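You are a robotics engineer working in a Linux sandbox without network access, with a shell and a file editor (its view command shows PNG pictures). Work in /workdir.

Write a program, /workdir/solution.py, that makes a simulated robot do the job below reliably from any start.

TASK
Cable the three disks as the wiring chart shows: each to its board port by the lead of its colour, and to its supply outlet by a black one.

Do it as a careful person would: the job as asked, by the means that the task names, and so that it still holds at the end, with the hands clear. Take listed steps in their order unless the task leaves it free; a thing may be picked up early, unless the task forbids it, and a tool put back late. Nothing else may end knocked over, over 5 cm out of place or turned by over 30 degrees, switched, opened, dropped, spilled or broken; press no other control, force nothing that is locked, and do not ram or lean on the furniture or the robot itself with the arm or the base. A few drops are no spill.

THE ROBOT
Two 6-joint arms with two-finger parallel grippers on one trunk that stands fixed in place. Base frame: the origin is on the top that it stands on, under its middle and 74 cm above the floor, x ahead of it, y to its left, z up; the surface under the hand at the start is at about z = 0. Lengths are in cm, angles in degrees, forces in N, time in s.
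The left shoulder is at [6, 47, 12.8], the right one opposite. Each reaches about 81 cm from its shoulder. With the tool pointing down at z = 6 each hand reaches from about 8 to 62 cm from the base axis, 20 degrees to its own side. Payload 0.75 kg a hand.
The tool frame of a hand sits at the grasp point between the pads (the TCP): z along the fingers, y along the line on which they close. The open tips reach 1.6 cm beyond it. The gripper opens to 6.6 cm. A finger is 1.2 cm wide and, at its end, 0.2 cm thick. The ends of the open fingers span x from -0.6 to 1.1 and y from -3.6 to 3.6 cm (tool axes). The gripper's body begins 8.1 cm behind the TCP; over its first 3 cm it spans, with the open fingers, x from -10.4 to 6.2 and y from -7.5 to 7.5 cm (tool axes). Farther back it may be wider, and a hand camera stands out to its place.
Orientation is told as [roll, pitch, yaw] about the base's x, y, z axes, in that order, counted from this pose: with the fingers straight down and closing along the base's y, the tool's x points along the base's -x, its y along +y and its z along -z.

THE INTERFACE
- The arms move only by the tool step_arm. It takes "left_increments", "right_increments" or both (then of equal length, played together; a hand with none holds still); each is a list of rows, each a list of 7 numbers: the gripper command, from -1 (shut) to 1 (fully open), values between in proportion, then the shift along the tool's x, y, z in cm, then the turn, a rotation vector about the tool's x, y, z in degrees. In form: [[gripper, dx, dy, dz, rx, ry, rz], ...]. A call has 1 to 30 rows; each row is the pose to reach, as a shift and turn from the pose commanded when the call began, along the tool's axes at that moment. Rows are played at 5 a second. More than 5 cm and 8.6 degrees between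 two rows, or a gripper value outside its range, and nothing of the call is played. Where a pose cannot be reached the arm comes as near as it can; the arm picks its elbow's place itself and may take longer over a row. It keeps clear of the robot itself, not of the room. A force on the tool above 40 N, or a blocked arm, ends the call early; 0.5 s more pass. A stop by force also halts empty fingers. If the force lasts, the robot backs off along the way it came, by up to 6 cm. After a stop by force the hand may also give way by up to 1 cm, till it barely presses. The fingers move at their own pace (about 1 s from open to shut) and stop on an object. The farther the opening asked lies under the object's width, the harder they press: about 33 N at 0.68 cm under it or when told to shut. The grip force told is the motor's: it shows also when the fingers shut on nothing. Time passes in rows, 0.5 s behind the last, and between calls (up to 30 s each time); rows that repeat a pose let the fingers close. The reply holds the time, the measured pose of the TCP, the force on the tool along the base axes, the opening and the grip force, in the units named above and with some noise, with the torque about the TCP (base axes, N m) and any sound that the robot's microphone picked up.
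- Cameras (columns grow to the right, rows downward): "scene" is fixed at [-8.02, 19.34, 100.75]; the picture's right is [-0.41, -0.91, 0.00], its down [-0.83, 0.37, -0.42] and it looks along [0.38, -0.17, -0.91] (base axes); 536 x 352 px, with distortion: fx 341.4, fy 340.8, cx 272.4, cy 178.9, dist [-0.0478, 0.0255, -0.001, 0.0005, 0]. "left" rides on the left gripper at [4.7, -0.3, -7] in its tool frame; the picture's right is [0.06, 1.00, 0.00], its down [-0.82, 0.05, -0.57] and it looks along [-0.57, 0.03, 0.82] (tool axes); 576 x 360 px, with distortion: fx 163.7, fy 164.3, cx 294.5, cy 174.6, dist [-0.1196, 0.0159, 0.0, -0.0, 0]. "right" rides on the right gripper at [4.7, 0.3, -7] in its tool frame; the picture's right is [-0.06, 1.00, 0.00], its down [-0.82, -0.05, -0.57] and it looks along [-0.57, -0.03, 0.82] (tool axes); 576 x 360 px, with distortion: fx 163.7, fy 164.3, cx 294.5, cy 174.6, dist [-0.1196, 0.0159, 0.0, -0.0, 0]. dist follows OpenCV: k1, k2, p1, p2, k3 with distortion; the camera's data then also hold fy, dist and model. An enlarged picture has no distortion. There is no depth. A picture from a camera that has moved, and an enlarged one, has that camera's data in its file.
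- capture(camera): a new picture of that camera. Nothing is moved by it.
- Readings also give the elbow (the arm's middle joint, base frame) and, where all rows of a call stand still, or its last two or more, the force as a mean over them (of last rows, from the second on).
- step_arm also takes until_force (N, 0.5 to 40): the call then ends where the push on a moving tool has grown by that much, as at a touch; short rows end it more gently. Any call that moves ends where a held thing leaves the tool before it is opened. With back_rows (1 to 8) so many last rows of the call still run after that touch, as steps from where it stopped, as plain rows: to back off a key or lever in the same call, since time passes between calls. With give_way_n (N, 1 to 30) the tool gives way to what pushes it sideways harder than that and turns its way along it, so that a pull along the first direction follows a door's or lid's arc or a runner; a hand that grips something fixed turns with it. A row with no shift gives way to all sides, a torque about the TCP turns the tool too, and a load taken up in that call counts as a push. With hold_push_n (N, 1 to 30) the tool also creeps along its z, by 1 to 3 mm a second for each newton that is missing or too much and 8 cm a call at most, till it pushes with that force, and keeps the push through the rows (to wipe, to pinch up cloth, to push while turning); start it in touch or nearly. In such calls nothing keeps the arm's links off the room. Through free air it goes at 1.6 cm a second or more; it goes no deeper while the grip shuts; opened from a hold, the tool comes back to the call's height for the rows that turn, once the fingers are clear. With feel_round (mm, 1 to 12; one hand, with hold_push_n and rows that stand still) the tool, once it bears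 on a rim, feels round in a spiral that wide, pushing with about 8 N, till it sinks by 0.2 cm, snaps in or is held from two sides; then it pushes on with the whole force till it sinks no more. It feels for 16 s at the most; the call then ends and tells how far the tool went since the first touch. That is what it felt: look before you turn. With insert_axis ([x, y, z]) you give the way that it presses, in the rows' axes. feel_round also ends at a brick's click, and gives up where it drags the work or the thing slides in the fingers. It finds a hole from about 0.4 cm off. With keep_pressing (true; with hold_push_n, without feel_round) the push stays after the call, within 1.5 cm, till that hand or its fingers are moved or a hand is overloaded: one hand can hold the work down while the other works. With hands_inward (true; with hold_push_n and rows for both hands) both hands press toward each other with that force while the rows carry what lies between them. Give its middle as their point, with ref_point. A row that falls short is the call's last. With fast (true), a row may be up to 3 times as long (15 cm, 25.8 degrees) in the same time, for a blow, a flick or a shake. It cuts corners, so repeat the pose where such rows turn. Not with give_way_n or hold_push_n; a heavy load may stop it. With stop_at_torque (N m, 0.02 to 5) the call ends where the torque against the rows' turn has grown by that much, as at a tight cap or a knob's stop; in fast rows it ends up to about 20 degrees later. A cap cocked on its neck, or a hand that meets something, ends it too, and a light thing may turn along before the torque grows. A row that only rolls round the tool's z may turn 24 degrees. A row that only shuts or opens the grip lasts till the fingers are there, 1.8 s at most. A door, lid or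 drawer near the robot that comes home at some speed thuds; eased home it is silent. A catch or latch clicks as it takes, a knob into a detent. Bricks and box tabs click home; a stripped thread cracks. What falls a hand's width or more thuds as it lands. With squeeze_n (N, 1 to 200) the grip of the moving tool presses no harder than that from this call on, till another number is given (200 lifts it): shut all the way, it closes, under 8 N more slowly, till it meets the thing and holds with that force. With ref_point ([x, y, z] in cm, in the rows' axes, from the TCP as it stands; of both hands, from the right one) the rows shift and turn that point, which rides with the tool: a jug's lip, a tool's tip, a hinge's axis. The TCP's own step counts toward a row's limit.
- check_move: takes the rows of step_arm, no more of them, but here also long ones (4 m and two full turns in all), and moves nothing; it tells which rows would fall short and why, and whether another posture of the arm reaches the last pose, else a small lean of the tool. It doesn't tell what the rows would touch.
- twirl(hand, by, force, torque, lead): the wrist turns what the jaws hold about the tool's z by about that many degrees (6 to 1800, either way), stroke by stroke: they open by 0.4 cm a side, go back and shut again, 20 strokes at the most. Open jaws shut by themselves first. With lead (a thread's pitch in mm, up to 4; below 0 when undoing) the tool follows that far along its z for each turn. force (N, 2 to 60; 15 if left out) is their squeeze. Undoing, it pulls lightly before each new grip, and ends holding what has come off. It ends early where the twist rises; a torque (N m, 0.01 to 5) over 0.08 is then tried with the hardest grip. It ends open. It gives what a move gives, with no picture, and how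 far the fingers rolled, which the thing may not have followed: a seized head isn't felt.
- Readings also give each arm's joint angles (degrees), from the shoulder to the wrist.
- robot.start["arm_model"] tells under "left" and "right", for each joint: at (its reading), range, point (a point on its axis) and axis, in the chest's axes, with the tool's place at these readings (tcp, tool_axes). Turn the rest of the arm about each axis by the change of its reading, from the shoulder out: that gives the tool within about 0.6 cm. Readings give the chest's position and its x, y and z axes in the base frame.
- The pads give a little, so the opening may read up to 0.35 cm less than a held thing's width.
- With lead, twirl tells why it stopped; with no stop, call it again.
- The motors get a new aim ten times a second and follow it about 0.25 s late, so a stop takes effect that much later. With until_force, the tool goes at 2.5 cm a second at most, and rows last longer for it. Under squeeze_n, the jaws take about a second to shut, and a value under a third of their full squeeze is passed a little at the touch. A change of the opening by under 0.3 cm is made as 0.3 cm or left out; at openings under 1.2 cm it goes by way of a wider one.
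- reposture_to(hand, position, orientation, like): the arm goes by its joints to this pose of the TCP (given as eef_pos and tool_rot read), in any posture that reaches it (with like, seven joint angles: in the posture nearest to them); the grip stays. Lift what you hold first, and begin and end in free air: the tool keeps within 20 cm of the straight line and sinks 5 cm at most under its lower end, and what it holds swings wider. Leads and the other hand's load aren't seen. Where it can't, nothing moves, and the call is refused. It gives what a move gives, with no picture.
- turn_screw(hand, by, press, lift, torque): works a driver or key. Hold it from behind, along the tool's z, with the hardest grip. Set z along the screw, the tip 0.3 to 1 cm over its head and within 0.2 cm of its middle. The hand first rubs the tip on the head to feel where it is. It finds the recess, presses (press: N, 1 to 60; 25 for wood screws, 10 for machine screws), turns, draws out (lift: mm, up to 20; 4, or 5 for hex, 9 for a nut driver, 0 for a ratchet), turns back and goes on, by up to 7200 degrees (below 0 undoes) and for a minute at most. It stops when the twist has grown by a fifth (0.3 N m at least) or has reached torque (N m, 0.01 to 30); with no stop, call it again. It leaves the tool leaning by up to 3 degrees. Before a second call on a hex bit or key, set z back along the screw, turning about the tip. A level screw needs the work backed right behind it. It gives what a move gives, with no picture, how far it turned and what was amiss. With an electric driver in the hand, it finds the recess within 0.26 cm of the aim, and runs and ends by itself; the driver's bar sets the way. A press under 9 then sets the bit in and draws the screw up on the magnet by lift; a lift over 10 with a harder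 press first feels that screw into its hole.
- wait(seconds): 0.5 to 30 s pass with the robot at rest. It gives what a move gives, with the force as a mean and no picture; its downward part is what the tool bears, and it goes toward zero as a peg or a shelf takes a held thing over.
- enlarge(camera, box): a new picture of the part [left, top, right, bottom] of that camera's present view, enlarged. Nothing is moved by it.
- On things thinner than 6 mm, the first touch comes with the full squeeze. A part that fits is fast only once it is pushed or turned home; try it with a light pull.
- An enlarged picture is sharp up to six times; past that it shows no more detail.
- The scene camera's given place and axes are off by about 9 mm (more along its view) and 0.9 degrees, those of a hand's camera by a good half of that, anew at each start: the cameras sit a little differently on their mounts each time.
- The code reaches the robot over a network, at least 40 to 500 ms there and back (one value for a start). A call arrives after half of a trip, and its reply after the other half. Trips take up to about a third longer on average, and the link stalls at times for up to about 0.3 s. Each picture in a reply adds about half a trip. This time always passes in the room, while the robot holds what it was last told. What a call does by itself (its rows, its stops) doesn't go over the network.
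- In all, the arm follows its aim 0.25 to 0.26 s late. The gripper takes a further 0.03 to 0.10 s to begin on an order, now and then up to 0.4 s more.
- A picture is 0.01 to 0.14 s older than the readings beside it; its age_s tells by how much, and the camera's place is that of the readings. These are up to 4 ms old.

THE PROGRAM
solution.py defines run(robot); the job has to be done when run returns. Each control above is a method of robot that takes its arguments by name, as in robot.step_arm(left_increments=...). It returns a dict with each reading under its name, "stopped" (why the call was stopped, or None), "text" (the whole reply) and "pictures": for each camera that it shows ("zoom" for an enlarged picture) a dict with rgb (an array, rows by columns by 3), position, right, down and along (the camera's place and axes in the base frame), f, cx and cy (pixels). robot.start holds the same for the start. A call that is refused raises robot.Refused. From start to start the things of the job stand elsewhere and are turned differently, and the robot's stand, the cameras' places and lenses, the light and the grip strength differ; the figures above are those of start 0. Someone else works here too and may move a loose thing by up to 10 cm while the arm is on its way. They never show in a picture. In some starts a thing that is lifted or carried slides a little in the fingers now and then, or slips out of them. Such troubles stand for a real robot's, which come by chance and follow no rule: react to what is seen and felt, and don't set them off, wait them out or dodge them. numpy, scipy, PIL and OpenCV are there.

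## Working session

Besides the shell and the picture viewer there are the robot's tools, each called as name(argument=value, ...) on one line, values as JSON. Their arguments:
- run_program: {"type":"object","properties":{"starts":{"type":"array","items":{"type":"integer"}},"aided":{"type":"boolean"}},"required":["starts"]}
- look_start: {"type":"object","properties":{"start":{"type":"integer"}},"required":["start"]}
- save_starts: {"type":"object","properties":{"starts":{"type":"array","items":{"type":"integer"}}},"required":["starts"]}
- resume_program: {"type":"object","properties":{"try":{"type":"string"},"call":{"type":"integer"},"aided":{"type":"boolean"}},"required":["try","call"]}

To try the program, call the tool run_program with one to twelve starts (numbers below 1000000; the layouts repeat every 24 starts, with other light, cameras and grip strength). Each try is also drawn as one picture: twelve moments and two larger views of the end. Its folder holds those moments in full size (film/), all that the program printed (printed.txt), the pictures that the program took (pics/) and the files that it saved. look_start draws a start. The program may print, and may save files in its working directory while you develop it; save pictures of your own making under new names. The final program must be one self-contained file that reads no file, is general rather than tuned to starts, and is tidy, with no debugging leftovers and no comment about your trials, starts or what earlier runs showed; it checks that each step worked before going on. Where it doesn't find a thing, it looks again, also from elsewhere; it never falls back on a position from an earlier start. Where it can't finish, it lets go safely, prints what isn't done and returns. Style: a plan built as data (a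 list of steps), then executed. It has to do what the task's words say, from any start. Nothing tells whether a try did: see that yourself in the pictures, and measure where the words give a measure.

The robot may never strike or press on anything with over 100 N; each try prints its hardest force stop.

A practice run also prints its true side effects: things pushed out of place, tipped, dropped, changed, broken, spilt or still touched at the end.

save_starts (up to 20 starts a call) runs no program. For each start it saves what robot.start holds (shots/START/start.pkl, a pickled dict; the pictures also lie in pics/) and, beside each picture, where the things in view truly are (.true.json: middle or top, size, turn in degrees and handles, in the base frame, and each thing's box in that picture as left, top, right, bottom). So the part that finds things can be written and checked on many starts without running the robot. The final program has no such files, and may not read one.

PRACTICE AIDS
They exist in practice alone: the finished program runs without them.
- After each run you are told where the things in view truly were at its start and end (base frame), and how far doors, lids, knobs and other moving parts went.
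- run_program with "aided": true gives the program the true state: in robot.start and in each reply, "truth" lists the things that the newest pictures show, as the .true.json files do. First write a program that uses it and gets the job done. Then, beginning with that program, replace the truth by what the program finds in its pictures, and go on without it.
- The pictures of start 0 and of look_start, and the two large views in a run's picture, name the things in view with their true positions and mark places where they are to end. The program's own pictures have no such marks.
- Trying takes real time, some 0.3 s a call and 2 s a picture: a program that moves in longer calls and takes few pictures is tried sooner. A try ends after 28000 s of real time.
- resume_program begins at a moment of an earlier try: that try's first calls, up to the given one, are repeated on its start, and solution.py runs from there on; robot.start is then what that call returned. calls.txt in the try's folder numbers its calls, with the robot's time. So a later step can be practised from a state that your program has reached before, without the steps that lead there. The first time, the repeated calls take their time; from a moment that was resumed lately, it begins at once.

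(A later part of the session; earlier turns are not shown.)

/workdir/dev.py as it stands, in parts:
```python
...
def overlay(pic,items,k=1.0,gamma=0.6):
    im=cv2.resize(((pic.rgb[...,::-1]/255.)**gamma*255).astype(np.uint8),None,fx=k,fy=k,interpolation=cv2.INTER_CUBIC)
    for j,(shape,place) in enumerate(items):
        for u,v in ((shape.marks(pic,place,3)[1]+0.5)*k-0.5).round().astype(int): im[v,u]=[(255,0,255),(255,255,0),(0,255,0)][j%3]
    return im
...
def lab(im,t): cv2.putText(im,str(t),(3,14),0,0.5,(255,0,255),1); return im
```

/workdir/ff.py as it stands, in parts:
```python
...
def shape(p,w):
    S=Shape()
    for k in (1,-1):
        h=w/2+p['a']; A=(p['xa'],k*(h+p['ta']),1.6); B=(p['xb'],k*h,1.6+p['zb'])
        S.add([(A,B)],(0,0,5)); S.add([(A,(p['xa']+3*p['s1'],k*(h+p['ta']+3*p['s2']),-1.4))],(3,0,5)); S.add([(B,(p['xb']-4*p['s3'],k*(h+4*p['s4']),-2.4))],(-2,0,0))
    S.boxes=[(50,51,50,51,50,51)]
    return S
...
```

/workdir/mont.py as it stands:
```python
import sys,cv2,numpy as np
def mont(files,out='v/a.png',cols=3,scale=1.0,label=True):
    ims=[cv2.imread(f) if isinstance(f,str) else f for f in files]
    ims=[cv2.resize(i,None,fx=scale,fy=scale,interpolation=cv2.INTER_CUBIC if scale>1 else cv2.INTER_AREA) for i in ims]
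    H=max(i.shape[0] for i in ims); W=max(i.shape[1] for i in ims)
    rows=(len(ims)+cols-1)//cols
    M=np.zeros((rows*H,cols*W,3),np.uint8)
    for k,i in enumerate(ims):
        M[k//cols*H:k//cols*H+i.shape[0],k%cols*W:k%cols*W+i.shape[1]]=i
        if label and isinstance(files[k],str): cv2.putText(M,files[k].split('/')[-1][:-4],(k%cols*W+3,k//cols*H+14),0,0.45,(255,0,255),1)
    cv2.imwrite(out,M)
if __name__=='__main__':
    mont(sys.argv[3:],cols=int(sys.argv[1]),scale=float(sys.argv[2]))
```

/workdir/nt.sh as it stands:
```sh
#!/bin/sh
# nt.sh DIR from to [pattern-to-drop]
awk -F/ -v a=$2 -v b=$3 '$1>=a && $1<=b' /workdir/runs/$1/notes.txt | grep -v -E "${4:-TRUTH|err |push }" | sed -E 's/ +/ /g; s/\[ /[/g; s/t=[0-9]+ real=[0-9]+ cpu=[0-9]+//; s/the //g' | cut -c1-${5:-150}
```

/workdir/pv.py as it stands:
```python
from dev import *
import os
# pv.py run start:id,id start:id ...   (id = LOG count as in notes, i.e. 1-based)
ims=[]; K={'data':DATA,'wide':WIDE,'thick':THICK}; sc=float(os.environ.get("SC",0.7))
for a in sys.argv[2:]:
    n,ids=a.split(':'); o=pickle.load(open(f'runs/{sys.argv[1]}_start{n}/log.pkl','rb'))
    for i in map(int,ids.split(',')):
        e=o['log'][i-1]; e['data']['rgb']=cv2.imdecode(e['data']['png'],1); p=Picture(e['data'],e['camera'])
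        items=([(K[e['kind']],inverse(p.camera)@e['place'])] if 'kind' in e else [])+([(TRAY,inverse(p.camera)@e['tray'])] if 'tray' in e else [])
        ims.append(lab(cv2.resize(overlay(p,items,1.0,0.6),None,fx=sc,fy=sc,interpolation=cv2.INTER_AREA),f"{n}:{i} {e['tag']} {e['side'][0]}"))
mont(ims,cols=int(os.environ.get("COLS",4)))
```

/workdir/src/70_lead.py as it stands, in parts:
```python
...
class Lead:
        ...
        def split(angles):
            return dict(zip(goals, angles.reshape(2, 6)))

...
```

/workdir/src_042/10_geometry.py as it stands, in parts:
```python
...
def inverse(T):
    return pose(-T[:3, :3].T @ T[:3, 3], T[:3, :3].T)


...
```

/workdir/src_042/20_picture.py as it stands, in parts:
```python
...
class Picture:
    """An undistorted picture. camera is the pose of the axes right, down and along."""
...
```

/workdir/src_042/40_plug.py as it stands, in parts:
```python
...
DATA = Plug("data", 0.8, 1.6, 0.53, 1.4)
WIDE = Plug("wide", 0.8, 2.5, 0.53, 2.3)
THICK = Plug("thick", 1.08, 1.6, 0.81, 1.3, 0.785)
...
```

run_program(starts=[243,261,256,6,240,4], aided=true)

```text
start 243: the program ran to its end; ended at 720 s after 323 calls; force stops 0; side effects: rig black3 lead a is still touched; rig black3 lead is still touched; picture: runs/043_start243/film.png
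truly, at the start (base frame, cm): red data lead middle [17.9, 26.1, 0.2]; red data plug middle [17.3, 16.6, 0.4], turned 101.0 degrees; red data plug middle [22.0, 17.5, 0.4], turned 101.0 degrees; black power lead middle [17.2, -26.4, 0.3]; black power plug middle [12.6, -18.0, 0.4], turned -76.0 degrees; black power plug middle [17.3, -16.9, 0.6], turned -76.0 degrees; yellow data lead middle [35.6, 22.7, 0.2]; yellow data plug middle [32.1, 14.1, 0.4], turned 84.0 degrees; yellow data plug middle [36.8, 13.1, 0.4], turned 75.0 degrees; black power lead middle [33.0, -37.0, 0.3]; black power plug middle [31.2, -27.6, 0.4], turned -94.0 degrees; black power plug middle [36.0, -27.9, 0.6], turned -94.0 degrees; blue data lead middle [40.9, 27.7, 0.2]; blue data plug middle [38.6, 18.4, 0.4], turned 91.0 degrees; blue data plug middle [43.4, 18.5, 0.4], turned 91.0 degrees; black power lead middle [44.2, -42.3, 0.3]
truly, at the end (base frame, cm): red data lead middle [17.9, 26.1, 0.2]; red data plug middle [17.3, 16.6, 0.4], turned 101.0 degrees; red data plug middle [22.0, 17.5, 0.4], turned 101.0 degrees; black power lead middle [17.2, -26.4, 0.3]; black power plug middle [12.6, -18.0, 0.4], turned -76.0 degrees; black power plug middle [17.3, -16.9, 0.6], turned -76.0 degrees; yellow data lead middle [35.9, -3.9, 12.9]; yellow data plug middle [32.8, 0.9, 3.4], turned -2.0 degrees; yellow data plug middle [41.4, -5.9, 12.8], turned 178.0 degrees; black power lead middle [33.0, -37.0, 0.3]; black power plug middle [31.2, -27.6, 0.4], turned -95.0 degrees; black power plug middle [36.0, -27.9, 0.6], turned -92.0 degrees; blue data lead middle [41.0, 27.6, 0.2]; blue data plug middle [39.4, 18.4, 0.4], turned 95.0 degrees; blue data plug middle [43.4, 18.5, 0.4],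 turned 92.0 degrees; black power lead middle [12.3, -12.5, 44.7]
255 yellow lead from data disk 2 to board port 2: there is no free way for arm
264 yellow lead from data disk 2 to board port 2: there is no free way for arm
273 yellow lead from data disk 2 to board port 2: there is no free way for arm
282 yellow lead from data disk 2 to board port 2: there is no free way for arm
291 yellow lead from data disk 2 to board port 2: there is no free way for arm
300 heard: thud let_go
325 heard: pop unplug
464 (2, 'data') True
593 black lead from power disk 1 to supply outlet 1: plug isn't where it was
720 ENOUGH
720 END t=720 real=826 cpu=55 {'snap': 3, 'thud': 1, 'pop': 1}

start 261: the program ran to its end; ended at 726 s after 257 calls; force stops 0; side effects: rig black3 lead a is still touched; picture: runs/043_start261/film.png
truly, at the start (base frame, cm): red data lead middle [22.3, 28.7, 0.2]; red data plug middle [19.2, 19.6, 0.4], turned 92.0 degrees; red data plug middle [24.0, 20.0, 0.4], turned 77.0 degrees; black power lead middle [23.8, -37.1, 0.3]; black power plug middle [21.2, -28.0, 0.4], turned -89.0 degrees; black power plug middle [26.0, -27.9, 0.6], turned -89.0 degrees; yellow data lead middle [30.3, 24.8, 0.2]; yellow data plug middle [30.0, 15.3, 0.4], turned 103.0 degrees; yellow data plug middle [34.7, 16.4, 0.4], turned 103.0 degrees; black power lead middle [31.4, -40.6, 0.3]; black power plug middle [31.2, -31.1, 0.4], turned -104.0 degrees; black power plug middle [35.9, -32.2, 0.6], turned -104.0 degrees; blue data lead middle [49.0, 13.8, 0.2]; blue data plug middle [42.3, 7.1, 0.4], turned 60.0 degrees; blue data plug middle [46.4, 4.7, 0.4], turned 60.0 degrees; black power lead middle [49.8, -31.5, 0.3]
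truly, at the end (base frame, cm): red data lead middle [22.1, 28.7, 0.2]; red data plug middle [19.2, 19.6, 0.4], turned 72.0 degrees; red data plug middle [22.5, 20.1, 0.4], turned 114.0 degrees; black power lead middle [23.8, -37.1, 0.3]; black power plug middle [21.2, -28.0, 0.4], turned -89.0 degrees; black power plug middle [26.0, -27.9, 0.6], turned -89.0 degrees; yellow data lead middle [32.0, -1.5, 11.1]; yellow data plug middle [26.7, 1.5, 3.4], turned -179.0 degrees; yellow data plug middle [35.6, -4.7, 12.8], turned -179.0 degrees; black power lead middle [31.4, -40.6, 0.3]; black power plug middle [31.2, -31.1, 0.4], turned -104.0 degrees; black power plug middle [35.9, -32.2, 0.6], turned -104.0 degrees; blue data lead middle [49.0, 13.8, 0.2]; blue data plug middle [42.3, 7.1, 0.4], turned 60.0 degrees; blue data plug middle [46.4, 4.7, 0.4], turned 60.0 degrees; black power lead middle [9.1, -4.9, 34.6]
385 (2, 'data') True
529 black lead from power disk 1 to supply outlet 1: plug isn't where it was
598 black lead from power disk 1 to supply outlet 1: plug isn't where it was
654 black lead from power disk 1 to supply outlet 1: hanging plug is nowhere to be seen
726 ENOUGH
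726 END t=726 real=939 cpu=52 {'snap': 2}

start 256: the program ran to its end; ended at 724 s after 367 calls; force stops 0; side effects: rig red lead a is still touched; rig red lead is still touched; picture: runs/043_start256/film.png
truly, at the start (base frame, cm): red data lead middle [14.9, 6.6, 0.2]; red data plug middle [17.1, -2.7, 0.4], turned 118.0 degrees; red data plug middle [21.4, -0.4, 0.4], turned 118.0 degrees; black power lead middle [19.9, -59.4, 0.3]; black power plug middle [21.2, -50.0, 0.4], turned -112.0 degrees; black power plug middle [25.6, -51.8, 0.6], turned -112.0 degrees; yellow data lead middle [36.2, 4.3, 0.2]; yellow data plug middle [31.9, -4.3, 0.4], turned 78.0 degrees; yellow data plug middle [36.6, -5.3, 0.4], turned 78.0 degrees; black power lead middle [33.6, -58.7, 0.3]; black power plug middle [31.5, -49.4, 0.4], turned -92.0 degrees; black power plug middle [36.3, -49.6, 0.6], turned -92.0 degrees; blue data lead middle [53.8, 2.7, 0.2]; blue data plug middle [51.4, -6.5, 0.4], turned 90.0 degrees; black power lead middle [43.1, -60.0, 0.3]; black power plug middle [42.5, -50.5, 0.4], turned -101.0 degrees
truly, at the end (base frame, cm): red data lead middle [32.2, -13.6, 13.0]; red data plug middle [34.4, -12.9, 14.9], turned -172.0 degrees; red data plug middle [25.8, -14.1, 3.4], turned 7.0 degrees; black power lead middle [19.9, -59.4, 0.3]; black power plug middle [21.2, -50.0, 0.4], turned -112.0 degrees; black power plug middle [25.6, -51.8, 0.6], turned -112.0 degrees; yellow data lead middle [33.0, -19.0, 13.7]; yellow data plug middle [26.3, -18.6, 3.4], turned -172.0 degrees; yellow data plug middle [36.0, -23.7, 12.8], turned 8.0 degrees; black power lead middle [33.6, -58.7, 0.3]; black power plug middle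 [31.5, -49.4, 0.4], turned -92.0 degrees; black power plug middle [36.3, -49.6, 0.6], turned -92.0 degrees; blue data lead middle [53.8, 2.7, 0.2]; blue data plug middle [51.4, -6.5, 0.4], turned 90.0 degrees; blue data plug middle [56.2, -6.5, 0.4], turned 90.0 degrees; black power lead middle [43.1, -60.0, 0.3]
298 (2, 'data') True
441 red lead from data disk 1 to board port 1: there is no free way for arm
452 red lead from data disk 1 to board port 1: there is no free way for arm
463 red lead from data disk 1 to board port 1: there is no free way for arm
474 red lead from data disk 1 to board port 1: there is no free way for arm
485 red lead from data disk 1 to board port 1: there is no free way for arm
496 red lead from data disk 1 to board port 1: there is no free way for arm
506 red lead from data disk 1 to board port 1: there is no free way for arm
518 heard: thud let_go
556 heard: pop unplug
724 ENOUGH
724 END t=724 real=763 cpu=34 {'snap': 4, 'thud': 1, 'pop': 1}

start 6: the program ran to its end; ended at 552 s after 248 calls; force stops 0; side effects: none; picture: runs/043_start6/film.png
truly, at the start (base frame, cm): red data lead middle [13.2, 22.2, 0.2]; red data plug middle [9.3, 13.6, 0.4], turned 80.0 degrees; red data plug middle [14.0, 12.7, 0.4], turned 80.0 degrees; black power lead middle [19.8, -31.9, 0.3]; black power plug middle [13.9, -24.5, 0.4], turned -66.0 degrees; black power plug middle [18.2, -22.5, 0.6], turned -66.0 degrees; yellow data lead middle [33.2, 30.8, 0.2]; yellow data plug middle [29.6, 22.0, 0.4], turned 82.0 degrees; yellow data plug middle [34.3, 21.3, 0.4], turned 82.0 degrees; black power lead middle [34.3, -35.9, 0.3]; black power plug middle [31.1, -26.9, 0.4], turned -85.0 degrees; black power plug middle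 [35.9, -26.5, 0.6], turned -85.0 degrees; blue data lead middle [41.2, 33.0, 0.2]; blue data plug middle [42.7, 23.6, 0.4], turned 114.0 degrees; blue data plug middle [47.1, 25.5, 0.4], turned 113.0 degrees; black power lead middle [53.0, -29.7, 0.3]
truly, at the end (base frame, cm): red data lead middle [13.2, 22.2, 0.2]; red data plug middle [9.3, 13.6, 0.4], turned 80.0 degrees; red data plug middle [14.0, 12.7, 0.4], turned 80.0 degrees; black power lead middle [30.5, 3.5, 18.2]; black power plug middle [37.2, 9.6, 12.8], turned 178.0 degrees; black power plug middle [25.9, -3.8, 8.8], turned 0.0 degrees; yellow data lead middle [35.3, 6.5, 11.5]; yellow data plug middle [37.0, 2.3, 12.8], turned 179.0 degrees; yellow data plug middle [28.2, 8.9, 3.5], turned -1.0 degrees; black power lead middle [34.3, -35.9, 0.3]; black power plug middle [31.1, -26.9, 0.4], turned -85.0 degrees; black power plug middle [35.9, -26.5, 0.6], turned -85.0 degrees; blue data lead middle [41.3, 32.9, 0.2]; blue data plug middle [42.9, 23.5, 0.4], turned 107.0 degrees; blue data plug middle [47.1, 25.5, 0.4], turned 114.0 degrees; black power lead middle [53.0, -29.7, 0.3]
325 (2, 'data') True
552 (1, 'power') True
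552 ENOUGH
552 END t=552 real=654 cpu=24 {'snap': 4}

start 240: the program ran to its end; ended at 592 s after 244 calls; force stops 0; side effects: none; picture: runs/043_start240/film.png
truly, at the start (base frame, cm): red data lead middle [11.9, 16.0, 0.2]; red data plug middle [16.2, 7.5, 0.4], turned 102.0 degrees; black power lead middle [15.4, -26.2, 0.3]; black power plug middle [12.4, -17.1, 0.4], turned -86.0 degrees; black power plug middle [17.2, -16.8, 0.6], turned -86.0 degrees; yellow data lead middle [33.0, 27.6, 0.2]; yellow data plug middle [27.8, 19.7, 0.4], turned 71.0 degrees; yellow data plug middle [32.3, 18.1, 0.4], turned 71.0 degrees; black power lead middle [35.9, -38.6, 0.3]; black power plug middle [30.0, -31.2, 0.4], turned -66.0 degrees; black power plug middle [34.3, -29.2, 0.6], turned -66.0 degrees; blue data lead middle [42.3, 29.7, 0.2]; blue data plug middle [38.9, 21.8, 0.4], turned 96.0 degrees; blue data plug middle [43.7, 21.0, 0.4], turned 71.0 degrees; black power lead middle [43.3, -35.7, 0.3]; black power plug middle [40.9, -26.5, 0.4], turned -90.0 degrees
truly, at the end (base frame, cm): red data lead middle [11.9, 16.0, 0.2]; red data plug middle [11.5, 6.5, 0.4], turned 102.0 degrees; red data plug middle [16.2, 7.5, 0.4], turned 102.0 degrees; black power lead middle [15.4, -26.2, 0.3]; black power plug middle [12.4, -17.1, 0.4], turned -86.0 degrees; black power plug middle [17.2, -16.8, 0.6], turned -86.0 degrees; yellow data lead middle [40.5, 2.1, 12.6]; yellow data plug middle [34.5, 3.1, 3.5], turned -179.0 degrees; yellow data plug middle [43.4, -3.3, 12.8], turned -180.0 degrees; black power lead middle [40.3, -3.4, 15.4]; black power plug middle [43.4, 4.0, 12.8], turned -180.0 degrees; black power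 plug middle [32.5, -9.6, 8.8], turned 0.0 degrees; blue data lead middle [42.3, 29.7, 0.2]; blue data plug middle [38.9, 21.8, 0.4], turned 96.0 degrees; blue data plug middle [43.7, 21.0, 0.4], turned 71.0 degrees; black power lead middle [43.6, -35.7, 0.3]
329 (2, 'data') True
592 (1, 'power') True
592 ENOUGH
592 END t=592 real=658 cpu=25 {'snap': 4}

start 4: the program ran to its end; ended at 578 s after 276 calls; force stops 0; side effects: none; picture: runs/043_start4/film.png
truly, at the start (base frame, cm): red data lead middle [21.3, 17.5, 0.2]; red data plug middle [18.1, 8.6, 0.4], turned 85.0 degrees; red data plug middle [22.8, 8.1, 0.4], turned 85.0 degrees; black power lead middle [18.0, -24.4, 0.3]; black power plug middle [13.1, -16.3, 0.4], turned -73.0 degrees; black power plug middle [17.7, -14.9, 0.6], turned -73.0 degrees; yellow data lead middle [31.2, 34.0, 0.2]; yellow data plug middle [28.3, 24.9, 0.4], turned 93.0 degrees; yellow data plug middle [32.9, 26.1, 0.4], turned 73.0 degrees; black power lead middle [30.5, -33.7, 0.3]; black power plug middle [30.4, -24.2, 0.4], turned -104.0 degrees; black power plug middle [35.1, -25.3, 0.6], turned -104.0 degrees; blue data lead middle [48.8, 31.4, 0.2]; blue data plug middle [45.1, 22.6, 0.4], turned 82.0 degrees; blue data plug middle [49.9, 22.0, 0.4], turned 82.0 degrees; black power lead middle [45.8, -30.7, 0.3]
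truly, at the end (base frame, cm): red data lead middle [21.3, 17.5, 0.2]; red data plug middle [18.1, 8.6, 0.4], turned 85.0 degrees; red data plug middle [22.8, 8.1, 0.4], turned 85.0 degrees; black power lead middle [18.0, -24.4, 0.3]; black power plug middle [13.1, -16.3, 0.4], turned -73.0 degrees; black power plug middle [17.7, -14.9, 0.6], turned -73.0 degrees; yellow data lead middle [40.7, 9.5, 13.6]; yellow data plug middle [45.6, 2.4, 12.8], turned -1.0 degrees; yellow data plug middle [36.8, 8.9, 3.5], turned 179.0 degrees; black power lead middle [38.9, 3.4, 17.2]; black power plug middle [45.7, 9.7, 12.8], turned -1.0 degrees; black power plug middle [34.7, -3.8, 8.8], turned 180.0 degrees; blue data lead middle [48.8, 31.4, 0.2]; blue data plug middle [45.1, 22.6, 0.4], turned 82.0 degrees; blue data plug middle [49.9, 22.0, 0.4], turned 82.0 degrees; black power lead middle [45.8, -30.7, 0.3]
302 (2, 'data') True
577 (1, 'power') True
577 ENOUGH
577 END t=577 real=638 cpu=27 {'snap': 4}
```

```bash
cd /workdir && export OMP_NUM_THREADS=1; ./nt.sh 043_start243 235 266 "TRUTH|err |push "; echo ...; ./nt.sh 043_start243 464 730 "err |push " 170; echo; ./nt.sh 043_start261 385 730 "err |push " 170; echo; ./nt.sh 043_start256 420 455
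```

```text
237/110/37 heard: snap plug_in
247/115/37 HAND_OVER right board port 2 37 
247/116/38 hold 1.48 0.8 [-0.12 -0.03 0.07 1.08 0.85 -0.09] [-0.22 0.01 -1.1 ]
255/119/39 hold 1.48 0.93 [-0.06 -0.01 -0.04 0.44 0.25 -0.25] [0.29 0. -1.06]
255/119/39 handing [30.95 5.21 27.15] [0.01 0.97 -0.25] [54.53 15.93 59.21 9.57 91.09 146.06]
255/119/39 !! yellow lead from data socket of disk 2 to board port 2: there is no free way for arm
257/122/40 hold 1.48 0.92 [-0. -0. 0. 0.02 0.02 -0.07] [0.29 0. -1.06]
262/126/40 tray 0.89 0.02
262/126/40 HAND_OVER right board port 2 40 
262/127/41 hold 1.48 0.93 [0. 0. 0. -0.11 -0.05 0.08] [0.29 0. -1.06]
264/129/42 hold 1.48 0.95 [0. -0. 0. 0.01 -0.08 -0.16] [0.28 0. -1.07]
264/129/42 handing [30.86 5.21 27.16] [-0. 0.97 -0.25] [54.49 16.12 59.02 9.63 91.4 146.38]
264/129/42 !! yellow lead from data socket of disk 2 to board port 2: there is no free way for arm
266/132/43 hold 1.48 0.96 [-0. -0. -0. 0.02 0. -0.08] [0.29 0. -1.07]
...
464/245/64 TRUTH red:-16,23,0.4 red:-12,24,0.4 bla:-19,-12,0.4 bla:-14,-10,0.6 yel:0,8,3.4 yel:9,2,12.8 bla:0,-20,0.4 bla:5,-20,0.6 blu:6,26,0.4 blu:10,26,0.4
464/245/64 !! (2, 'data') True
464/245/64 CASE (1, 'power') ((90, True, 1.1),)
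469/247/65 SCAN  [('blaw', 0.77, 0.0, 39.0, -34.0), ('blat', 0.69, 0.0, 44.0, -33.0), ('blat', 0.79, 0.0, 36.0, -28.0), ('blaw', 0.75, 0.0, 31.0, -28.0)]
469/247/65 PICK right power socket of disk 1 65 
480/250/66 close in 0.99 [0.08 -0.1 0.16 -1.13 4.82 -0.27]
483/252/67 close in 0.94 [-0.05 -0.01 0.02 -0.1 -4.4 -0.42]
486/254/67 at grasp [0.07 0.07 0. -0.16 0.05 -0.37] [3. 0. 5.2]
487/256/68 hold 2.38 0.94 [-0.01 0. -0.05 0.39 -0.24 0.4 ] [-0.33 -0.01 -1.11]
516/268/68 TRUTH red:-16,23,0.4 red:-12,24,0.4 bla:-19,-12,0.4 bla:-14,-10,0.6 yel:0,8,3.4 yel:9,2,12.8 bla:0,-20,0.4 bla:5,-20,0.6 blu:6,26,0.4 blu:10,26,0.4
516/268/68 HAND_OVER left power socket of disk 1 68 
516/269/69 hold 2.38 0.91 [0. -0. -0.01 -0.4 -0.83 -0.39] [-0.35 -0. -1.1 ]
528/272/70 hold 2.38 0.94 [0. -0.01 0. 0.27 -0.32 0.39] [0.34 -0. -1.1 ]
528/272/70 handing [11.07 -9.87 34.42] [-0.74 -0.62 -0.25] [88.84 -0.17 66.44 -10.75 104.09 -134.75]
539/275/71 close in 0.76 [-0.57 0.04 -0.3 -0.03 0.91 0.05]
541/277/72 close in 0.73 [-0.18 -0.02 0.02 0.54 -6.59 0.79]
544/279/72 at grasp [0.07 0.11 0.04 0.14 0.02 0.16] [-6.2 13.5 0. ]
546/280/72 against giver [-0.77 -0.06 -0.26 0.03 -5.7 0.54] 2.39
562/285/73 hold 2.39 0.99 [0.28 0.02 -0.1 -0.32 6. -1.09] [-0.3 -0.01 -2.23]
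562/286/73 TRUTH red:-16,23,0.4 red:-12,24,0.4 bla:-19,-12,0.4 bla:-14,-10,0.6 yel:0,8,3.4 yel:9,2,12.8 bla:0,-20,0.4 bla:5,-20,0.6 blu:6,26,0.4 blu:10,26,0.4
562/286/73 TAKE right supply outlet 1 73 
573/288/73 meeting [15.25 8. 17. ] -90.0 [66.99 -24.58 108. 84.67 22.05 97.08]
584/293/75 hanging 0.32 [-4.67 1.23 2.16] [0.03 0.78 -0.62] -85.42
593/295/76 close in 0.31 [-0.9 -0.57 -0.76 -1.13 0.06 1.6 ]
593/295/76 !! black lead from power socket of disk 1 to supply outlet 1: plug isn't where it was
593/296/76 TRUTH red:-16,23,0.4 red:-12,24,0.4 bla:-19,-12,0.4 bla:-14,-10,0.6 yel:0,8,3.4 yel:9,2,12.8 bla:0,-20,0.4 bla:5,-20,0.6 blu:6,26,0.4 blu:10,26,0.4
595/298/77 hold 2.39 0.95 [0.09 0.02 -0.02 -0.32 2.83 -0.01] [-0.28 -0.02 -2.22]
610/303/77 tray 0.89 0.02
610/303/77 TAKE right supply outlet 1 77 
638/308/77 meeting [11.26 -12. 11. ] -90.0 [83.66 18.29 55.12 -171.7 -35.67 -8.94]
652/313/79 hanging 0.24 [-0.55 -4.71 7.99] [-0.44 -0.89 0.15] 18.54
670/317/80 hanging 0.32 [-6.01 4.54 -2.24] [-0.33 0.53 -0.78] -41.48
670/317/80 hanging 0.27 [2.86 -6.29 -6.94] [0.47 0.58 -0.66] 83.03
698/321/81 hanging 0.26 [9.64 -9.67 -6.84] [0.9 0.21 -0.39] 2.55
698/321/81 hanging 0.2 [-6.32 -4.16 2.53] [0.63 -0.25 -0.73] -82.15
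720/323/81 !! ENOUGH
720/323/81 !! END  {'snap': 3, 'thud': 1, 'pop': 1}

385/153/43 TRUTH red:-7,26,0.4 red:-3,26,0.4 bla:-6,-22,0.4 bla:-1,-22,0.6 yel:0,8,3.4 yel:9,1,12.8 bla:4,-25,0.4 bla:9,-26,0.6 blu:16,13,0.4 blu:20,11,0.4
385/153/43 !! (2, 'data') True
385/153/43 CASE (1, 'power') ((90, False, 1.1),)
391/155/44 SCAN  [('blat', 0.75, 0.0, 36.0, -32.0), ('blaw', 0.83, 0.0, 31.0, -31.0), ('blaw', 0.74, 0.0, 21.0, -28.0), ('blat', 0.84, 0.0, 26.0, -28.0), ('blaw', 0.83, 0
391/155/44 PICK right power socket of disk 1 44 
397/157/45 close in 0.97 [-0.17 0.02 0. -0.1 -5.16 -0.12]
400/159/46 close in 0.86 [-0.02 -0. -0.06 0.24 2.22 -0.19]
404/161/46 ease [43.67 -23.34 0.05] [-0.6 0.4 9.7]
405/162/46 at grasp [-0.02 -0.02 -0.09 -0.11 -0.18 -0.27] [-4. -0.6 7.9]
407/164/47 hold 2.38 0.85 [0.08 0.01 -0.02 -0.6 1.49 0.27] [-0.29 0. -1.19]
434/174/47 TRUTH red:-7,26,0.4 red:-3,26,0.4 bla:-6,-22,0.4 bla:-1,-22,0.6 yel:0,8,3.4 yel:9,1,12.8 bla:4,-25,0.4 bla:9,-26,0.6 blu:16,13,0.4 blu:20,11,0.4
434/174/47 HAND_OVER left power socket of disk 1 47 
434/175/48 hold 2.38 0.91 [0.02 -0.01 0. 0.36 0.09 -0.42] [-0.31 0. -1.19]
448/178/49 hold 2.38 0.95 [-0.07 -0.03 0.02 1.04 -1.07 0.46] [0.36 0. -1.22]
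448/178/49 handing [9.74 -10.8 34.51] [-0.02 -0.97 -0.25] [83.5 -6.62 73.9 1.52 96.09 -6.3 ]
458/181/50 close in 0.7 [0. 0.13 -0.19 0.36 -1.11 0.68]
461/183/51 close in 0.66 [-0.01 0.01 0.01 0.05 0.47 0.22]
465/185/51 at grasp [0.21 -0.03 -0.03 -0.02 0.41 -0.15] [-2.5 11. -1.8]
467/186/51 against giver [0.02 0.15 -0.16 0.47 -0.55 0.76] 2.38
477/190/52 hold 2.38 1.0 [-0.04 0.04 0.07 -0.72 0.05 -0.8 ] [-0.11 -0.01 -2.4 ]
477/191/52 TRUTH red:-7,26,0.4 red:-3,26,0.4 bla:-6,-22,0.4 bla:-1,-22,0.6 yel:0,8,3.4 yel:9,1,12.8 bla:4,-25,0.4 bla:9,-26,0.6 blu:16,13,0.4 blu:20,11,0.4
477/191/52 TAKE right supply outlet 1 52 
489/193/52 meeting [9.42 8. 17. ] -70.0 [97.96 -25.51 113.14 73.62 -29.87 103.37]
502/198/54 hanging 0.32 [-2.46 1.58 5.61] [0.13 0.83 -0.54] 71.55
518/201/55 hanging 0.28 [4.96 5.74 2.61] [-0.4 0.51 -0.76] -26.12
518/201/55 hanging 0.2 [6.67 4.73 3.23] [0.36 0.78 -0.5 ] 53.49
529/203/56 close in 0.24 [0. -0.46 -1.02 3.57 -0.19 -0.61]
529/203/56 !! black lead from power socket of disk 1 to supply outlet 1: plug isn't where it was
529/204/56 TRUTH red:-7,26,0.4 red:-3,26,0.4 bla:-6,-22,0.4 bla:-1,-22,0.6 yel:0,8,3.4 yel:9,1,12.8 bla:4,-25,0.4 bla:9,-26,0.6 blu:16,13,0.4 blu:20,11,0.4
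532/206/57 hold 2.38 0.96 [0.04 0.01 -0. -0.31 3.07 0.43] [-0.01 -0.01 -2.4 ]
549/211/57 tray 0.83 0.11
549/211/57 TAKE right supply outlet 1 57 
557/213/57 meeting [9.42 8. 17. ] -70.0 [98.19 -25.87 111.13 83.97 -29.05 93.64]
570/218/59 hanging 0.31 [-2.39 1.58 5.56] [0.06 0.89 -0.45] 65.12
580/220/60 hanging 0.25 [5.17 5.76 2.64] [-0.27 0.74 -0.62] 33.46
580/220/60 hanging 0.22 [7.09 3.93 3.83] [0.31 0.84 -0.45] 55.15
598/223/61 close in 0.28 [-0.05 0.61 1.54 3.55 -0.2 -3. ]
598/223/61 !! black lead from power socket of disk 1 to supply outlet 1: plug isn't where it was
598/224/61 TRUTH red:-7,26,0.4 red:-3,26,0.4 bla:-6,-22,0.4 bla:-1,-22,0.6 yel:0,8,3.4 yel:9,1,12.8 bla:4,-25,0.4 bla:9,-26,0.6 blu:16,13,0.4 blu:20,11,0.4
602/226/62 hold 2.38 0.96 [0. -0. 0. 0.09 0.31 -0.07] [-0. -0.01 -2.4 ]
620/231/62 tray 0.83 0.11
620/231/62 TAKE right supply outlet 1 62 
628/233/62 meeting [9.42 8. 17. ] -50.0 [108.84 -17.49 104.05 84.17 -59.6 90.53]
642/238/64 hanging 0.26 [-2.13 2.14 4.99] [0.34 0.72 -0.6 ] 35.59
654/241/65 hanging 0.25 [5.21 5.65 2.46] [-0.19 0.59 -0.79] 1.28
654/241/65 hanging 0.18 [1.35 -6.98 -2.61] [0.07 0.02 -1. ] 67.04
654/241/65 !! black lead from power socket of disk 1 to supply outlet 1: hanging plug is nowhere to be seen
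654/242/65 TRUTH red:-7,26,0.4 red:-3,26,0.4 bla:-6,-22,0.4 bla:-1,-22,0.6 yel:0,8,3.4 yel:9,1,12.8 bla:4,-25,0.4 bla:9,-26,0.6 blu:16,13,0.4 blu:20,11,0.4
664/244/66 hold 2.38 0.96 [0.02 -0.01 -0. 0.25 0.47 0.41] [-0. -0.01 -2.4 ]
678/249/66 tray 0.84 0.11
678/249/66 TAKE right supply outlet 1 66 
717/255/66 meeting [9.42 -6. 17. ] -90.0 [84.97 5.17 65.16 -171.97 -33.68 -7.4 ]
726/257/66 !! ENOUGH
726/257/66 !! END  {'snap': 2}

429/203/54 HAND_OVER right board port 1 54 
429/204/55 hold 1.48 0.9 [-0.06 -0. 0.01 0.24 -0.14 -0.08] [-0.23 -0. -1.1 ]
441/207/56 hold 1.48 0.95 [-0.03 0.02 -0.01 -0.98 -0.19 0.27] [0.25 -0. -1.09]
441/207/56 handing [15.75 -5.05 22.17] [-0.42 0.87 -0.25] [81.67 23.48 56.9 -4.45 85.04 -163.64]
441/207/56 !! red lead from data socket of disk 1 to board port 1: there is no free way for arm
444/210/57 hold 1.48 0.98 [-0.01 -0. -0. 0.02 -0.08 0.02] [0.25 -0. -1.09]
450/214/57 tray 0.8 0.03
450/214/57 HAND_OVER right board port 1 57 
450/215/58 hold 1.48 0.97 [0. -0. 0. 0.06 0.03 0.07] [0.25 -0. -1.09]
452/217/59 hold 1.48 0.99 [-0. -0. -0. 0.02 -0.05 0.02] [0.25 -0. -1.08]
452/217/59 handing [15.71 -5.31 22.01] [-0.41 0.87 -0.26] [81.85 23.32 57.26 -4.9 84.73 -164.31]
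452/217/59 !! red lead from data socket of disk 1 to board port 1: there is no free way for arm
455/220/60 hold 1.48 0.95 [0. -0. 0. 0.03 0.05 -0.04] [0.25 -0. -1.09]
```

```bash
cd /workdir && export OMP_NUM_THREADS=1; sed -n 1,245p src/40_plug.py | cut -c1-170
```

```text
# ---------------------------------------------------------------- plugs

NOSE, LENGTH, RADIUS, BEVEL = 0.745, 3.0, 0.08, 0.075
# Colours as the logarithms of red over green and of green over blue.
HUES = {"table": (0.23, 0.40), "black": (0.02, 0.05), "red": (0.85, 0.17),
        "yellow": (0.19, 1.05), "blue": (-0.55, -0.44), "green": (-0.4, 0.34)}


def corners_of(box):
    return np.array(list(itertools.product(box[:2], box[2:4], box[4:])), float)


class Plug:
    """A kind of plug. Its frame lies at the tip of the nose, z pointing on, y along the width."""

    def __init__(self, name, thickness, width, nose_thickness, nose_width, nose=NOSE):
        self.name, self.thickness, self.width, self.nose_width = name, thickness, width, nose_width
        x, y, nx, ny = thickness / 2, width / 2, nose_thickness / 2, nose_width / 2
        self.body = corners_of((RADIUS - x, x - RADIUS, RADIUS - y, y - RADIUS, RADIUS - LENGTH, -nose - RADIUS))
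        self.nose = np.vstack([corners_of((-nx, nx, -ny, ny, -nose, -BEVEL)),
                               corners_of((BEVEL - nx, nx - BEVEL, BEVEL - ny, ny - BEVEL, -BEVEL, 0))])
        self.tail = corners_of((-0.25, 0.25, -0.25, 0.25, -LENGTH - 1, -LENGTH))
        self.boxes = [(-x, x, -y, y, -LENGTH, -nose), (BEVEL - nx, nx - BEVEL, BEVEL - ny, ny - BEVEL, -nose - 0.1, 0),
                      (-0.35, 0.35, -0.4, 0.4, -LENGTH - 1.5, 0.1 - LENGTH)]
        self.outlines = [(self.body, RADIUS), (self.nose, 0.0)]

    def sunk(self):
        """This kind with its nose out of sight in a socket."""
        kind = copy.copy(self)
        kind.outlines, kind.boxes = self.outlines[:1], self.boxes[::2]
        return kind

    def marks(self, picture, place, spacing=5):
        """As Shape.marks, for the outlines of the body and the nose."""
        shape, eye = Shape(), inverse(place)[:3, 3]
        shape.boxes = self.boxes
        for corners, radius in self.outlines:
            hull = cv2.convexHull(picture.pixels(apply(place, corners)).astype(np.float32), returnPoints=False)
            for a, b in outline(list(corners[hull[:, 0]])):
                normal = unit(np.cross(a - eye, b - eye))
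                normal *= radius * np.sign(normal @ (a - corners.mean(0)))
                if radius or max(a[2], b[2]) > -0.1:
                    shape.add([(a + normal, b + normal)])
        return shape.marks(picture, place, spacing)

    def drawn(self, R, step, half):
        """Body with tail, nose, and a ring round both, seen along z with the plug turned by R."""
        layers = []
        for parts in ((self.body + np.sign(self.body - self.body.mean(0)) * RADIUS * 0.7, self.tail), (self.nose,)):
            layer = np.zeros((2 * half + 1,) * 2, np.uint8)
            for corners in parts:
                pixels = ((corners + (0, 0, LENGTH / 2)) @ R.T)[:, :2] / step + half
                cv2.fillConvexPoly(layer, cv2.convexHull((pixels * 16).round().astype(np.int32)), 1, shift=4)
            layers.append(layer)
        both = layers[0] | layers[1]
        ring = cv2.dilate(both, disc(0.5 / step)) - cv2.dilate(both, disc(0.1 / step))
        return [np.float32(layer / max(layer.sum(), 1)) for layer in (layers[0], both - layers[0], ring)]


DATA = Plug("data", 0.8, 1.6, 0.53, 1.4)
WIDE = Plug("wide", 0.8, 2.5, 0.53, 2.3)
THICK = Plug("thick", 1.08, 1.6, 0.81, 1.3, 0.785)
MIDDLE = pose((0, 0, -LENGTH / 2))


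def disc(radius):
    return cv2.getStructuringElement(cv2.MORPH_ELLIPSE, (2 * round(radius) + 1,) * 2)


def kinds_of(colour):
    return (WIDE, THICK) if colour == "black" else (DATA,)


def colour_masks(picture):
    """For each colour of a lead, and for the table, which pixels have it."""
    light = np.log(picture.soft ** 2 + 4)
    hue = light[..., :2] - light[..., 1:]
    wood = np.linalg.norm(hue - HUES["table"], axis=2) < 0.16
    level = 110.0
    if wood.mean() > 0.05:
        hue -= np.clip(np.median(hue[wood], axis=0) - HUES["table"], -0.1, 0.1)
        level = np.median(picture.rgb[wood])
    label = np.argmin([np.linalg.norm(hue - value, axis=2) for value in HUES.values()], axis=0)
    masks = {name: label == k for k, name in enumerate(HUES)}
    dark = picture.rgb.max(2) < 0.4 * level
    masks["black"] = (masks["black"] & (picture.rgb.min(2) < 1.15 * level)) | (masks["table"] & dark)
    return {name: mask.astype(np.float32) for name, mask in masks.items()}


def match_plug(views, colour, points, choices):
    """The best of choices, pairs of a kind and a rotation, for a plug with its middle at one of points.

    views are pairs of a picture and its masks. Returns a score of up to 1, the kind and the pose."""
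    step, half, centre = 0.08, 36, points.mean(0)
    scores = np.zeros((len(choices), len(points)), np.float32)
    for picture, masks in views:
        eye = picture.camera[:3, 3]
        plane = pose(centre, axes(centre - eye, picture.camera[:3, 1]))
        local = (points - eye) @ plane[:3, :3]
        cells = (local[:, :2] / local[:, 2:] * np.linalg.norm(centre - eye) / step).round().astype(int)
        reach = np.abs(cells).max()
        (own, shown), (dark, _) = (picture.flat(masks[name], plane, (2 * (half + reach) + 1,) * 2, step)
                                   for name in (colour, "black"))
        own, dark = (np.where(shown, layer, 0.3).astype(np.float32) for layer in (own, dark))
        for row, (kind, R) in zip(scores, choices):
            body, nose, ring = kind.drawn(plane[:3, :3].T @ R, step, half)
            score = (cv2.matchTemplate(own, 0.7 * body - ring, cv2.TM_CCORR)
                     + cv2.matchTemplate(dark, 0.3 * nose, cv2.TM_CCORR))
            row += score[cells[:, 1] + reach, cells[:, 0] + reach] / len(views)
    choice, point = np.unravel_index(scores.argmax(), scores.shape)
    kind, R = choices[choice]
    return float(scores.max()), kind, pose(points[point], R) @ inverse(MIDDLE)


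def grid(centre, reaches, step):
    return np.stack(np.meshgrid(*(np.arange(-reach, reach + 1e-6, step) for reach in reaches)), -1).reshape(-1, 3) + centre


def middle_of(place):
    return apply(place, MIDDLE[:3, 3])


def fit_plug(kind, pictures, guess, spread, error=0.25):
    """Fit a plug that is within about error of guess to its outline in pictures."""
    last = pictures[-1]
    reach = np.clip(error * last.f / np.linalg.norm(guess[:3, 3] - last.camera[:3, 3]), 3, 24)
    reaches = np.geomspace(reach, max(2.0, reach / 6), 6).round().astype(int)
    return fit_shape(kind, [(picture, picture.camera) for picture in pictures], guess, np.array(spread), reaches)


def refit_plug(picture, colour, kind, guess, spread, error):
    """Fit a plug that may have shifted by error, seeking it by its colour and by its outline."""
    points = apply(guess, grid(MIDDLE[:3, 3], (0, error, error), 0.1))
    starts = [guess, match_plug([(picture, colour_masks(picture))], colour, points, [(kind, guess[:3, :3])])[2]]
    starts += [guess @ MIDDLE @ pose(rotation=rot_y(k * spread[4])) @ inverse(MIDDLE) for k in (-3, 3)]
    local = inverse(picture.camera) @ guess
    for depth in np.array([-1.5, 0, 1.5]) * spread[0]:
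        place = shifted(local, unit(middle_of(local)) * depth)
        scale = middle_of(place)[2] / picture.f
        slide, _ = best_slide(kind, picture, place, round(error / scale))
        starts.append(picture.camera @ shifted(place, (*(slide * scale), 0)))
    fits = [fit_plug(kind, [picture], start, spread) for start in starts]
    best = max(fits, key=lambda fit: fit[1] - 0.04 * abs(difference(guess, fit[0])[4]) / max(spread[4], 3 * DEG))
    return fit_plug(kind, [picture], best[0], spread, 0.12)


def lying(azimuth):
    """The axes of a plug that lies flat with its nose toward azimuth."""
    return pointing(azimuth + math.pi, -90 * DEG)


Sighting = collections.namedtuple("Sighting", "score colour kind place crowding")
LYING_SPREAD = (0.15, 0.5, 0.5, 10 * DEG, 2 * DEG, 2 * DEG)


def crowding(picture, table, kind, place):
    """How much of the table beside a plug, where a finger goes, is taken by something else."""
    shares = []
    for side in (1, -1):
        points = grid((-0.1, side * (kind.width / 2 + 0.6), -2.6), (0, 0.4, 1.2), 0.1)
        points = points[~hidden_by(kind.boxes, apply(inverse(place), picture.camera[:3, 3]), points, -0.15)]
        shares.append(1 - sample(table, picture.project(apply(place, points))[None]).mean() if len(points) else 0.0)
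    return max(shares)


def plugs_on_table(picture, colour, centre, size, free):
    """Sightings of plugs in a window on the table. free tells which points may hold one."""
    step, masks, eye = 0.1, colour_masks(picture), picture.camera[:3, 3]
    plane, cells, found = pose((*centre[:2], 0.5)), (np.array(size) / step).astype(int), []
    flat, shown = picture.flat(masks[colour], plane, cells, step)
    depth = ndimage.distance_transform_edt(cv2.morphologyEx(
        ((flat > 0.5) & shown).astype(np.uint8), cv2.MORPH_CLOSE, disc(1))) * step
    depth = cv2.GaussianBlur(depth, (0, 0), 2.0)
    choices = [(kind, lying(azimuth * DEG)) for kind in kinds_of(colour) for azimuth in range(0, 360, 10)]
    for row, column in np.argwhere((depth > 0.4) & (depth < 1.6) & (depth >= cv2.dilate(depth, disc(14)))):
        point = apply(plane, (*((column, row) - (cells - 1) / 2) * step, 0))
        if not free(point):
            continue
        score, kind, place = match_plug([(picture, masks)], colour, grid(point, (0.9, 0.9, 0), 0.1), choices)
        if score > 0.5:
            ray = middle_of(place) - eye
            place = shifted(place, ray * ((kind.thickness / 2 - eye[2]) / ray[2] - 1))
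            place, share = fit_plug(kind, [picture], place, LYING_SPREAD)
            found.append(Sighting(score * share, colour, kind, place, crowding(picture, masks["table"], kind, place)))
    return found


def cables_on_table(picture, colour, centre, size, free):
    """Points of cables in a window on the table, each with the cable's azimuth there."""
    step = 0.1
    plane, cells = pose((*centre[:2], 0.25)), (np.array(size) / step).astype(int)
    flat, shown = picture.flat(colour_masks(picture)[colour], plane, cells, step)
    mask = ((flat > 0.5) & shown).astype(np.uint8)
    thick = cv2.dilate(cv2.erode(mask, disc(5)), disc(20))
    points = (np.argwhere(cv2.erode(mask, disc(1)) > thick)[:, ::-1] - (cells - 1) / 2) * step + centre[:2]
    found = []
    for point in points[np.unique((points / 2.5).round(), axis=0, return_index=True)[1]]:
        near = points[np.linalg.norm(points - point, axis=1) < 1.5]
        middle = np.r_[near.mean(0), 0.25]
        _, extents, directions = np.linalg.svd((near - middle[:2]) / math.sqrt(len(near)), full_matrices=False)
        if extents[0] > 0.7 and extents[-1] < 0.2 and free(middle):
            found.append((middle, math.atan2(directions[0, 1], directions[0, 0])))
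    return found


HANGING_SPREAD = (0.5, 0.5, 0.5, 8 * DEG, 8 * DEG, 12 * DEG)
# How a plug may be turned at the end of a bent and twisted cable.
BENDS = np.array([rot(heading(2 * math.pi * side / count) * tilt * DEG) @ rot_z(twist * DEG)
                  for tilt, count in ((0, 1), (22, 6), (44, 11), (66, 15), (88, 16))
                  for side in range(count) for twist in range(-60, 91, 30)])


def blob(views, colour, points):
    """Of points, the one at which all views show a patch of a plug's size in this colour."""
    values = []
    for picture, masks in views:
        scale = picture.f / np.linalg.norm(points.mean(0) - picture.camera[:3, 3])
        inner, outer = (cv2.GaussianBlur(masks[colour], (0, 0), size * scale) for size in (0.45, 1.8))
        pixels = picture.project(points)
        u, v = np.clip(pixels, 0, picture.size - 1).astype(int).T
        values.append(np.where(picture.shows(pixels), (inner - outer)[v, u], 0))
    return points[(np.min(values, axis=0) + np.mean(values, axis=0)).argmax()]


def hanging_plug(pictures, colour, kind, guess, space):
    """The score and the pose of a plug that hangs at one of the points of space, from pictures from unlike sides."""
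    def match(points, R, turns):
        return match_plug(views, colour, points, [(kind, R @ turn) for turn in turns])[::2]

    def small_turns(*angles):
        return [rot(np.array(turn) * DEG) for turn in itertools.product(*angles)]

    def refined(place):
        score, place = match(grid(middle_of(place), [0.8] * 3, 0.16), place[:3, :3], small_turns((-10, 0, 10), (-10, 0, 10), [0]))
        fits = [fit_plug(kind, pictures, place @ MIDDLE @ pose(rotation=turn) @ inverse(MIDDLE), HANGING_SPREAD, 0.3)
                for turn in small_turns((-7, 7), (-8, 8), (-22, 0, 22))]
        place, share = fit_plug(kind, pictures, max(fits, key=lambda fit: fit[1])[0], HANGING_SPREAD, 0.15)
        return score * share, place

    views, R = [(picture, colour_masks(picture)) for picture in pictures], guess[:3, :3]
    found = [refined(match(space, R, small_turns((-18, 0, 18), (-18, 0, 18), [0]))[1])]
    if found[0][0] < 0.45:
        found += [refined(match(grid(centre, [0.9] * 3, 0.18), R, turns)[1])
                  for centre in (middle_of(found[0][1]), blob(views, colour, space)) for turns in np.split(BENDS, [42, 108])]
    return max(found, key=lambda fit: fit[0])
```

```bash
cd /workdir && export OMP_NUM_THREADS=1; cat > hv.py <<'E'
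from dev import *
import os
ims=[]; K={'data':DATA,'wide':WIDE,'thick':THICK}; sc=float(os.environ.get("SC",0.7))
def pic(e):
    e['data']['rgb']=cv2.imdecode(e['data']['png'],1); p=Picture(e['data'],e['camera']); p.covered=np.unpackbits(e['covered'])[:p.covered.size].reshape(p.covered.shape).copy(); return p
if __name__=='__main__':
  for a in sys.argv[1:]:
    r,n,ids=a.split(':'); o=pickle.load(open(f'runs/{r}_start{n}/log.pkl','rb')); ids=list(map(int,ids.split(','))); last=o['log'][ids[-1]-1]
    for i in ids:
        p=pic(o['log'][i-1]); im=overlay(p,[(K[last['hkind']],inverse(p.camera)@last['hung'])],1.0,0.6); im[p.covered>0]=im[p.covered>0]//2+(0,0,100)
        ims.append(lab(cv2.resize(im,None,fx=sc,fy=sc,interpolation=cv2.INTER_AREA),f"{r} {n}:{i}"))
  mont(ims,cols=int(os.environ.get("COLS",4)))
E
python3 hv.py 043:243:74,75 043:243:78,79 043:261:53,54,55 043:261:63,64,65 042:261:33,34
```

```text
(no output)
```

View /workdir/v/a.png

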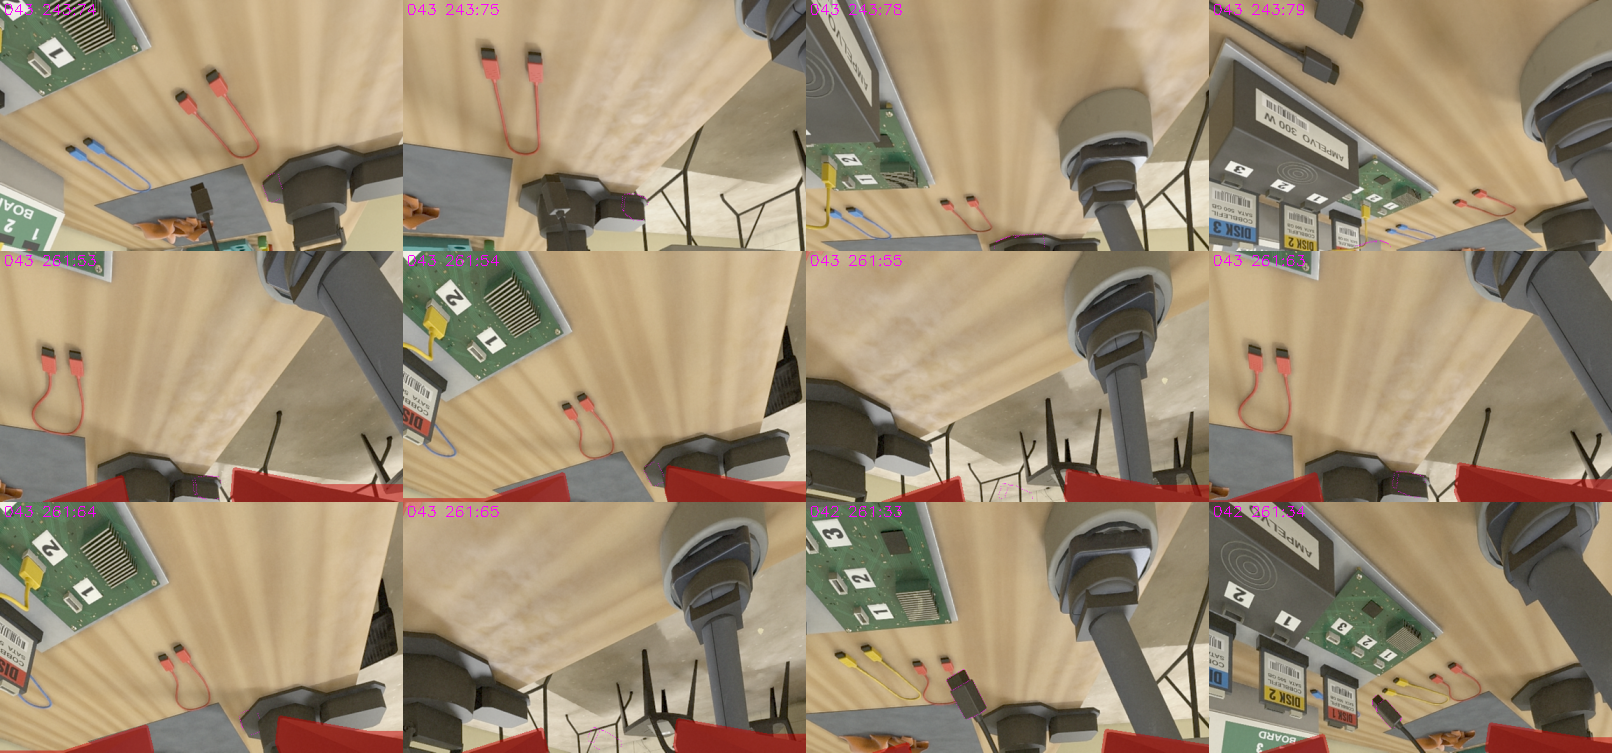

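```bash
cd /workdir && export OMP_NUM_THREADS=1; ls runs/043_start261/film runs/043_start243/film; python3 - <<'E'
import cv2,glob
from mont import mont
ims=[]
for n in (261,243):
    fs=sorted(glob.glob(f'runs/043_start{n}/film/*'))
    for f in fs[7:12]:
        im=cv2.imread(f); im=cv2.resize(im,(536,int(536*im.shape[0]/im.shape[1]))); im=((im/255.)**0.7*255).astype('uint8'); cv2.putText(im,f[-30:],(3,14),0,0.5,(255,0,255),1); ims.append(im)
mont(ims,cols=3)
E
cp v/a.png v/b.png; python3 pv.py 043 261:49,50,51,52,57,62,66 243:70,71,73,77,80
```

```text
runs/043_start243/film:
00_0s.png
01_30s.png
02_70s.png
03_98s.png
04_131s.png
05_166s.png
06_227s.png
07_284s.png
08_353s.png
09_440s.png
10_593s.png
11_720s.png

runs/043_start261/film:
00_0s.png
01_23s.png
02_60s.png
03_95s.png
04_123s.png
05_156s.png
06_222s.png
07_283s.png
08_353s.png
09_442s.png
10_613s.png
11_726s.png
```

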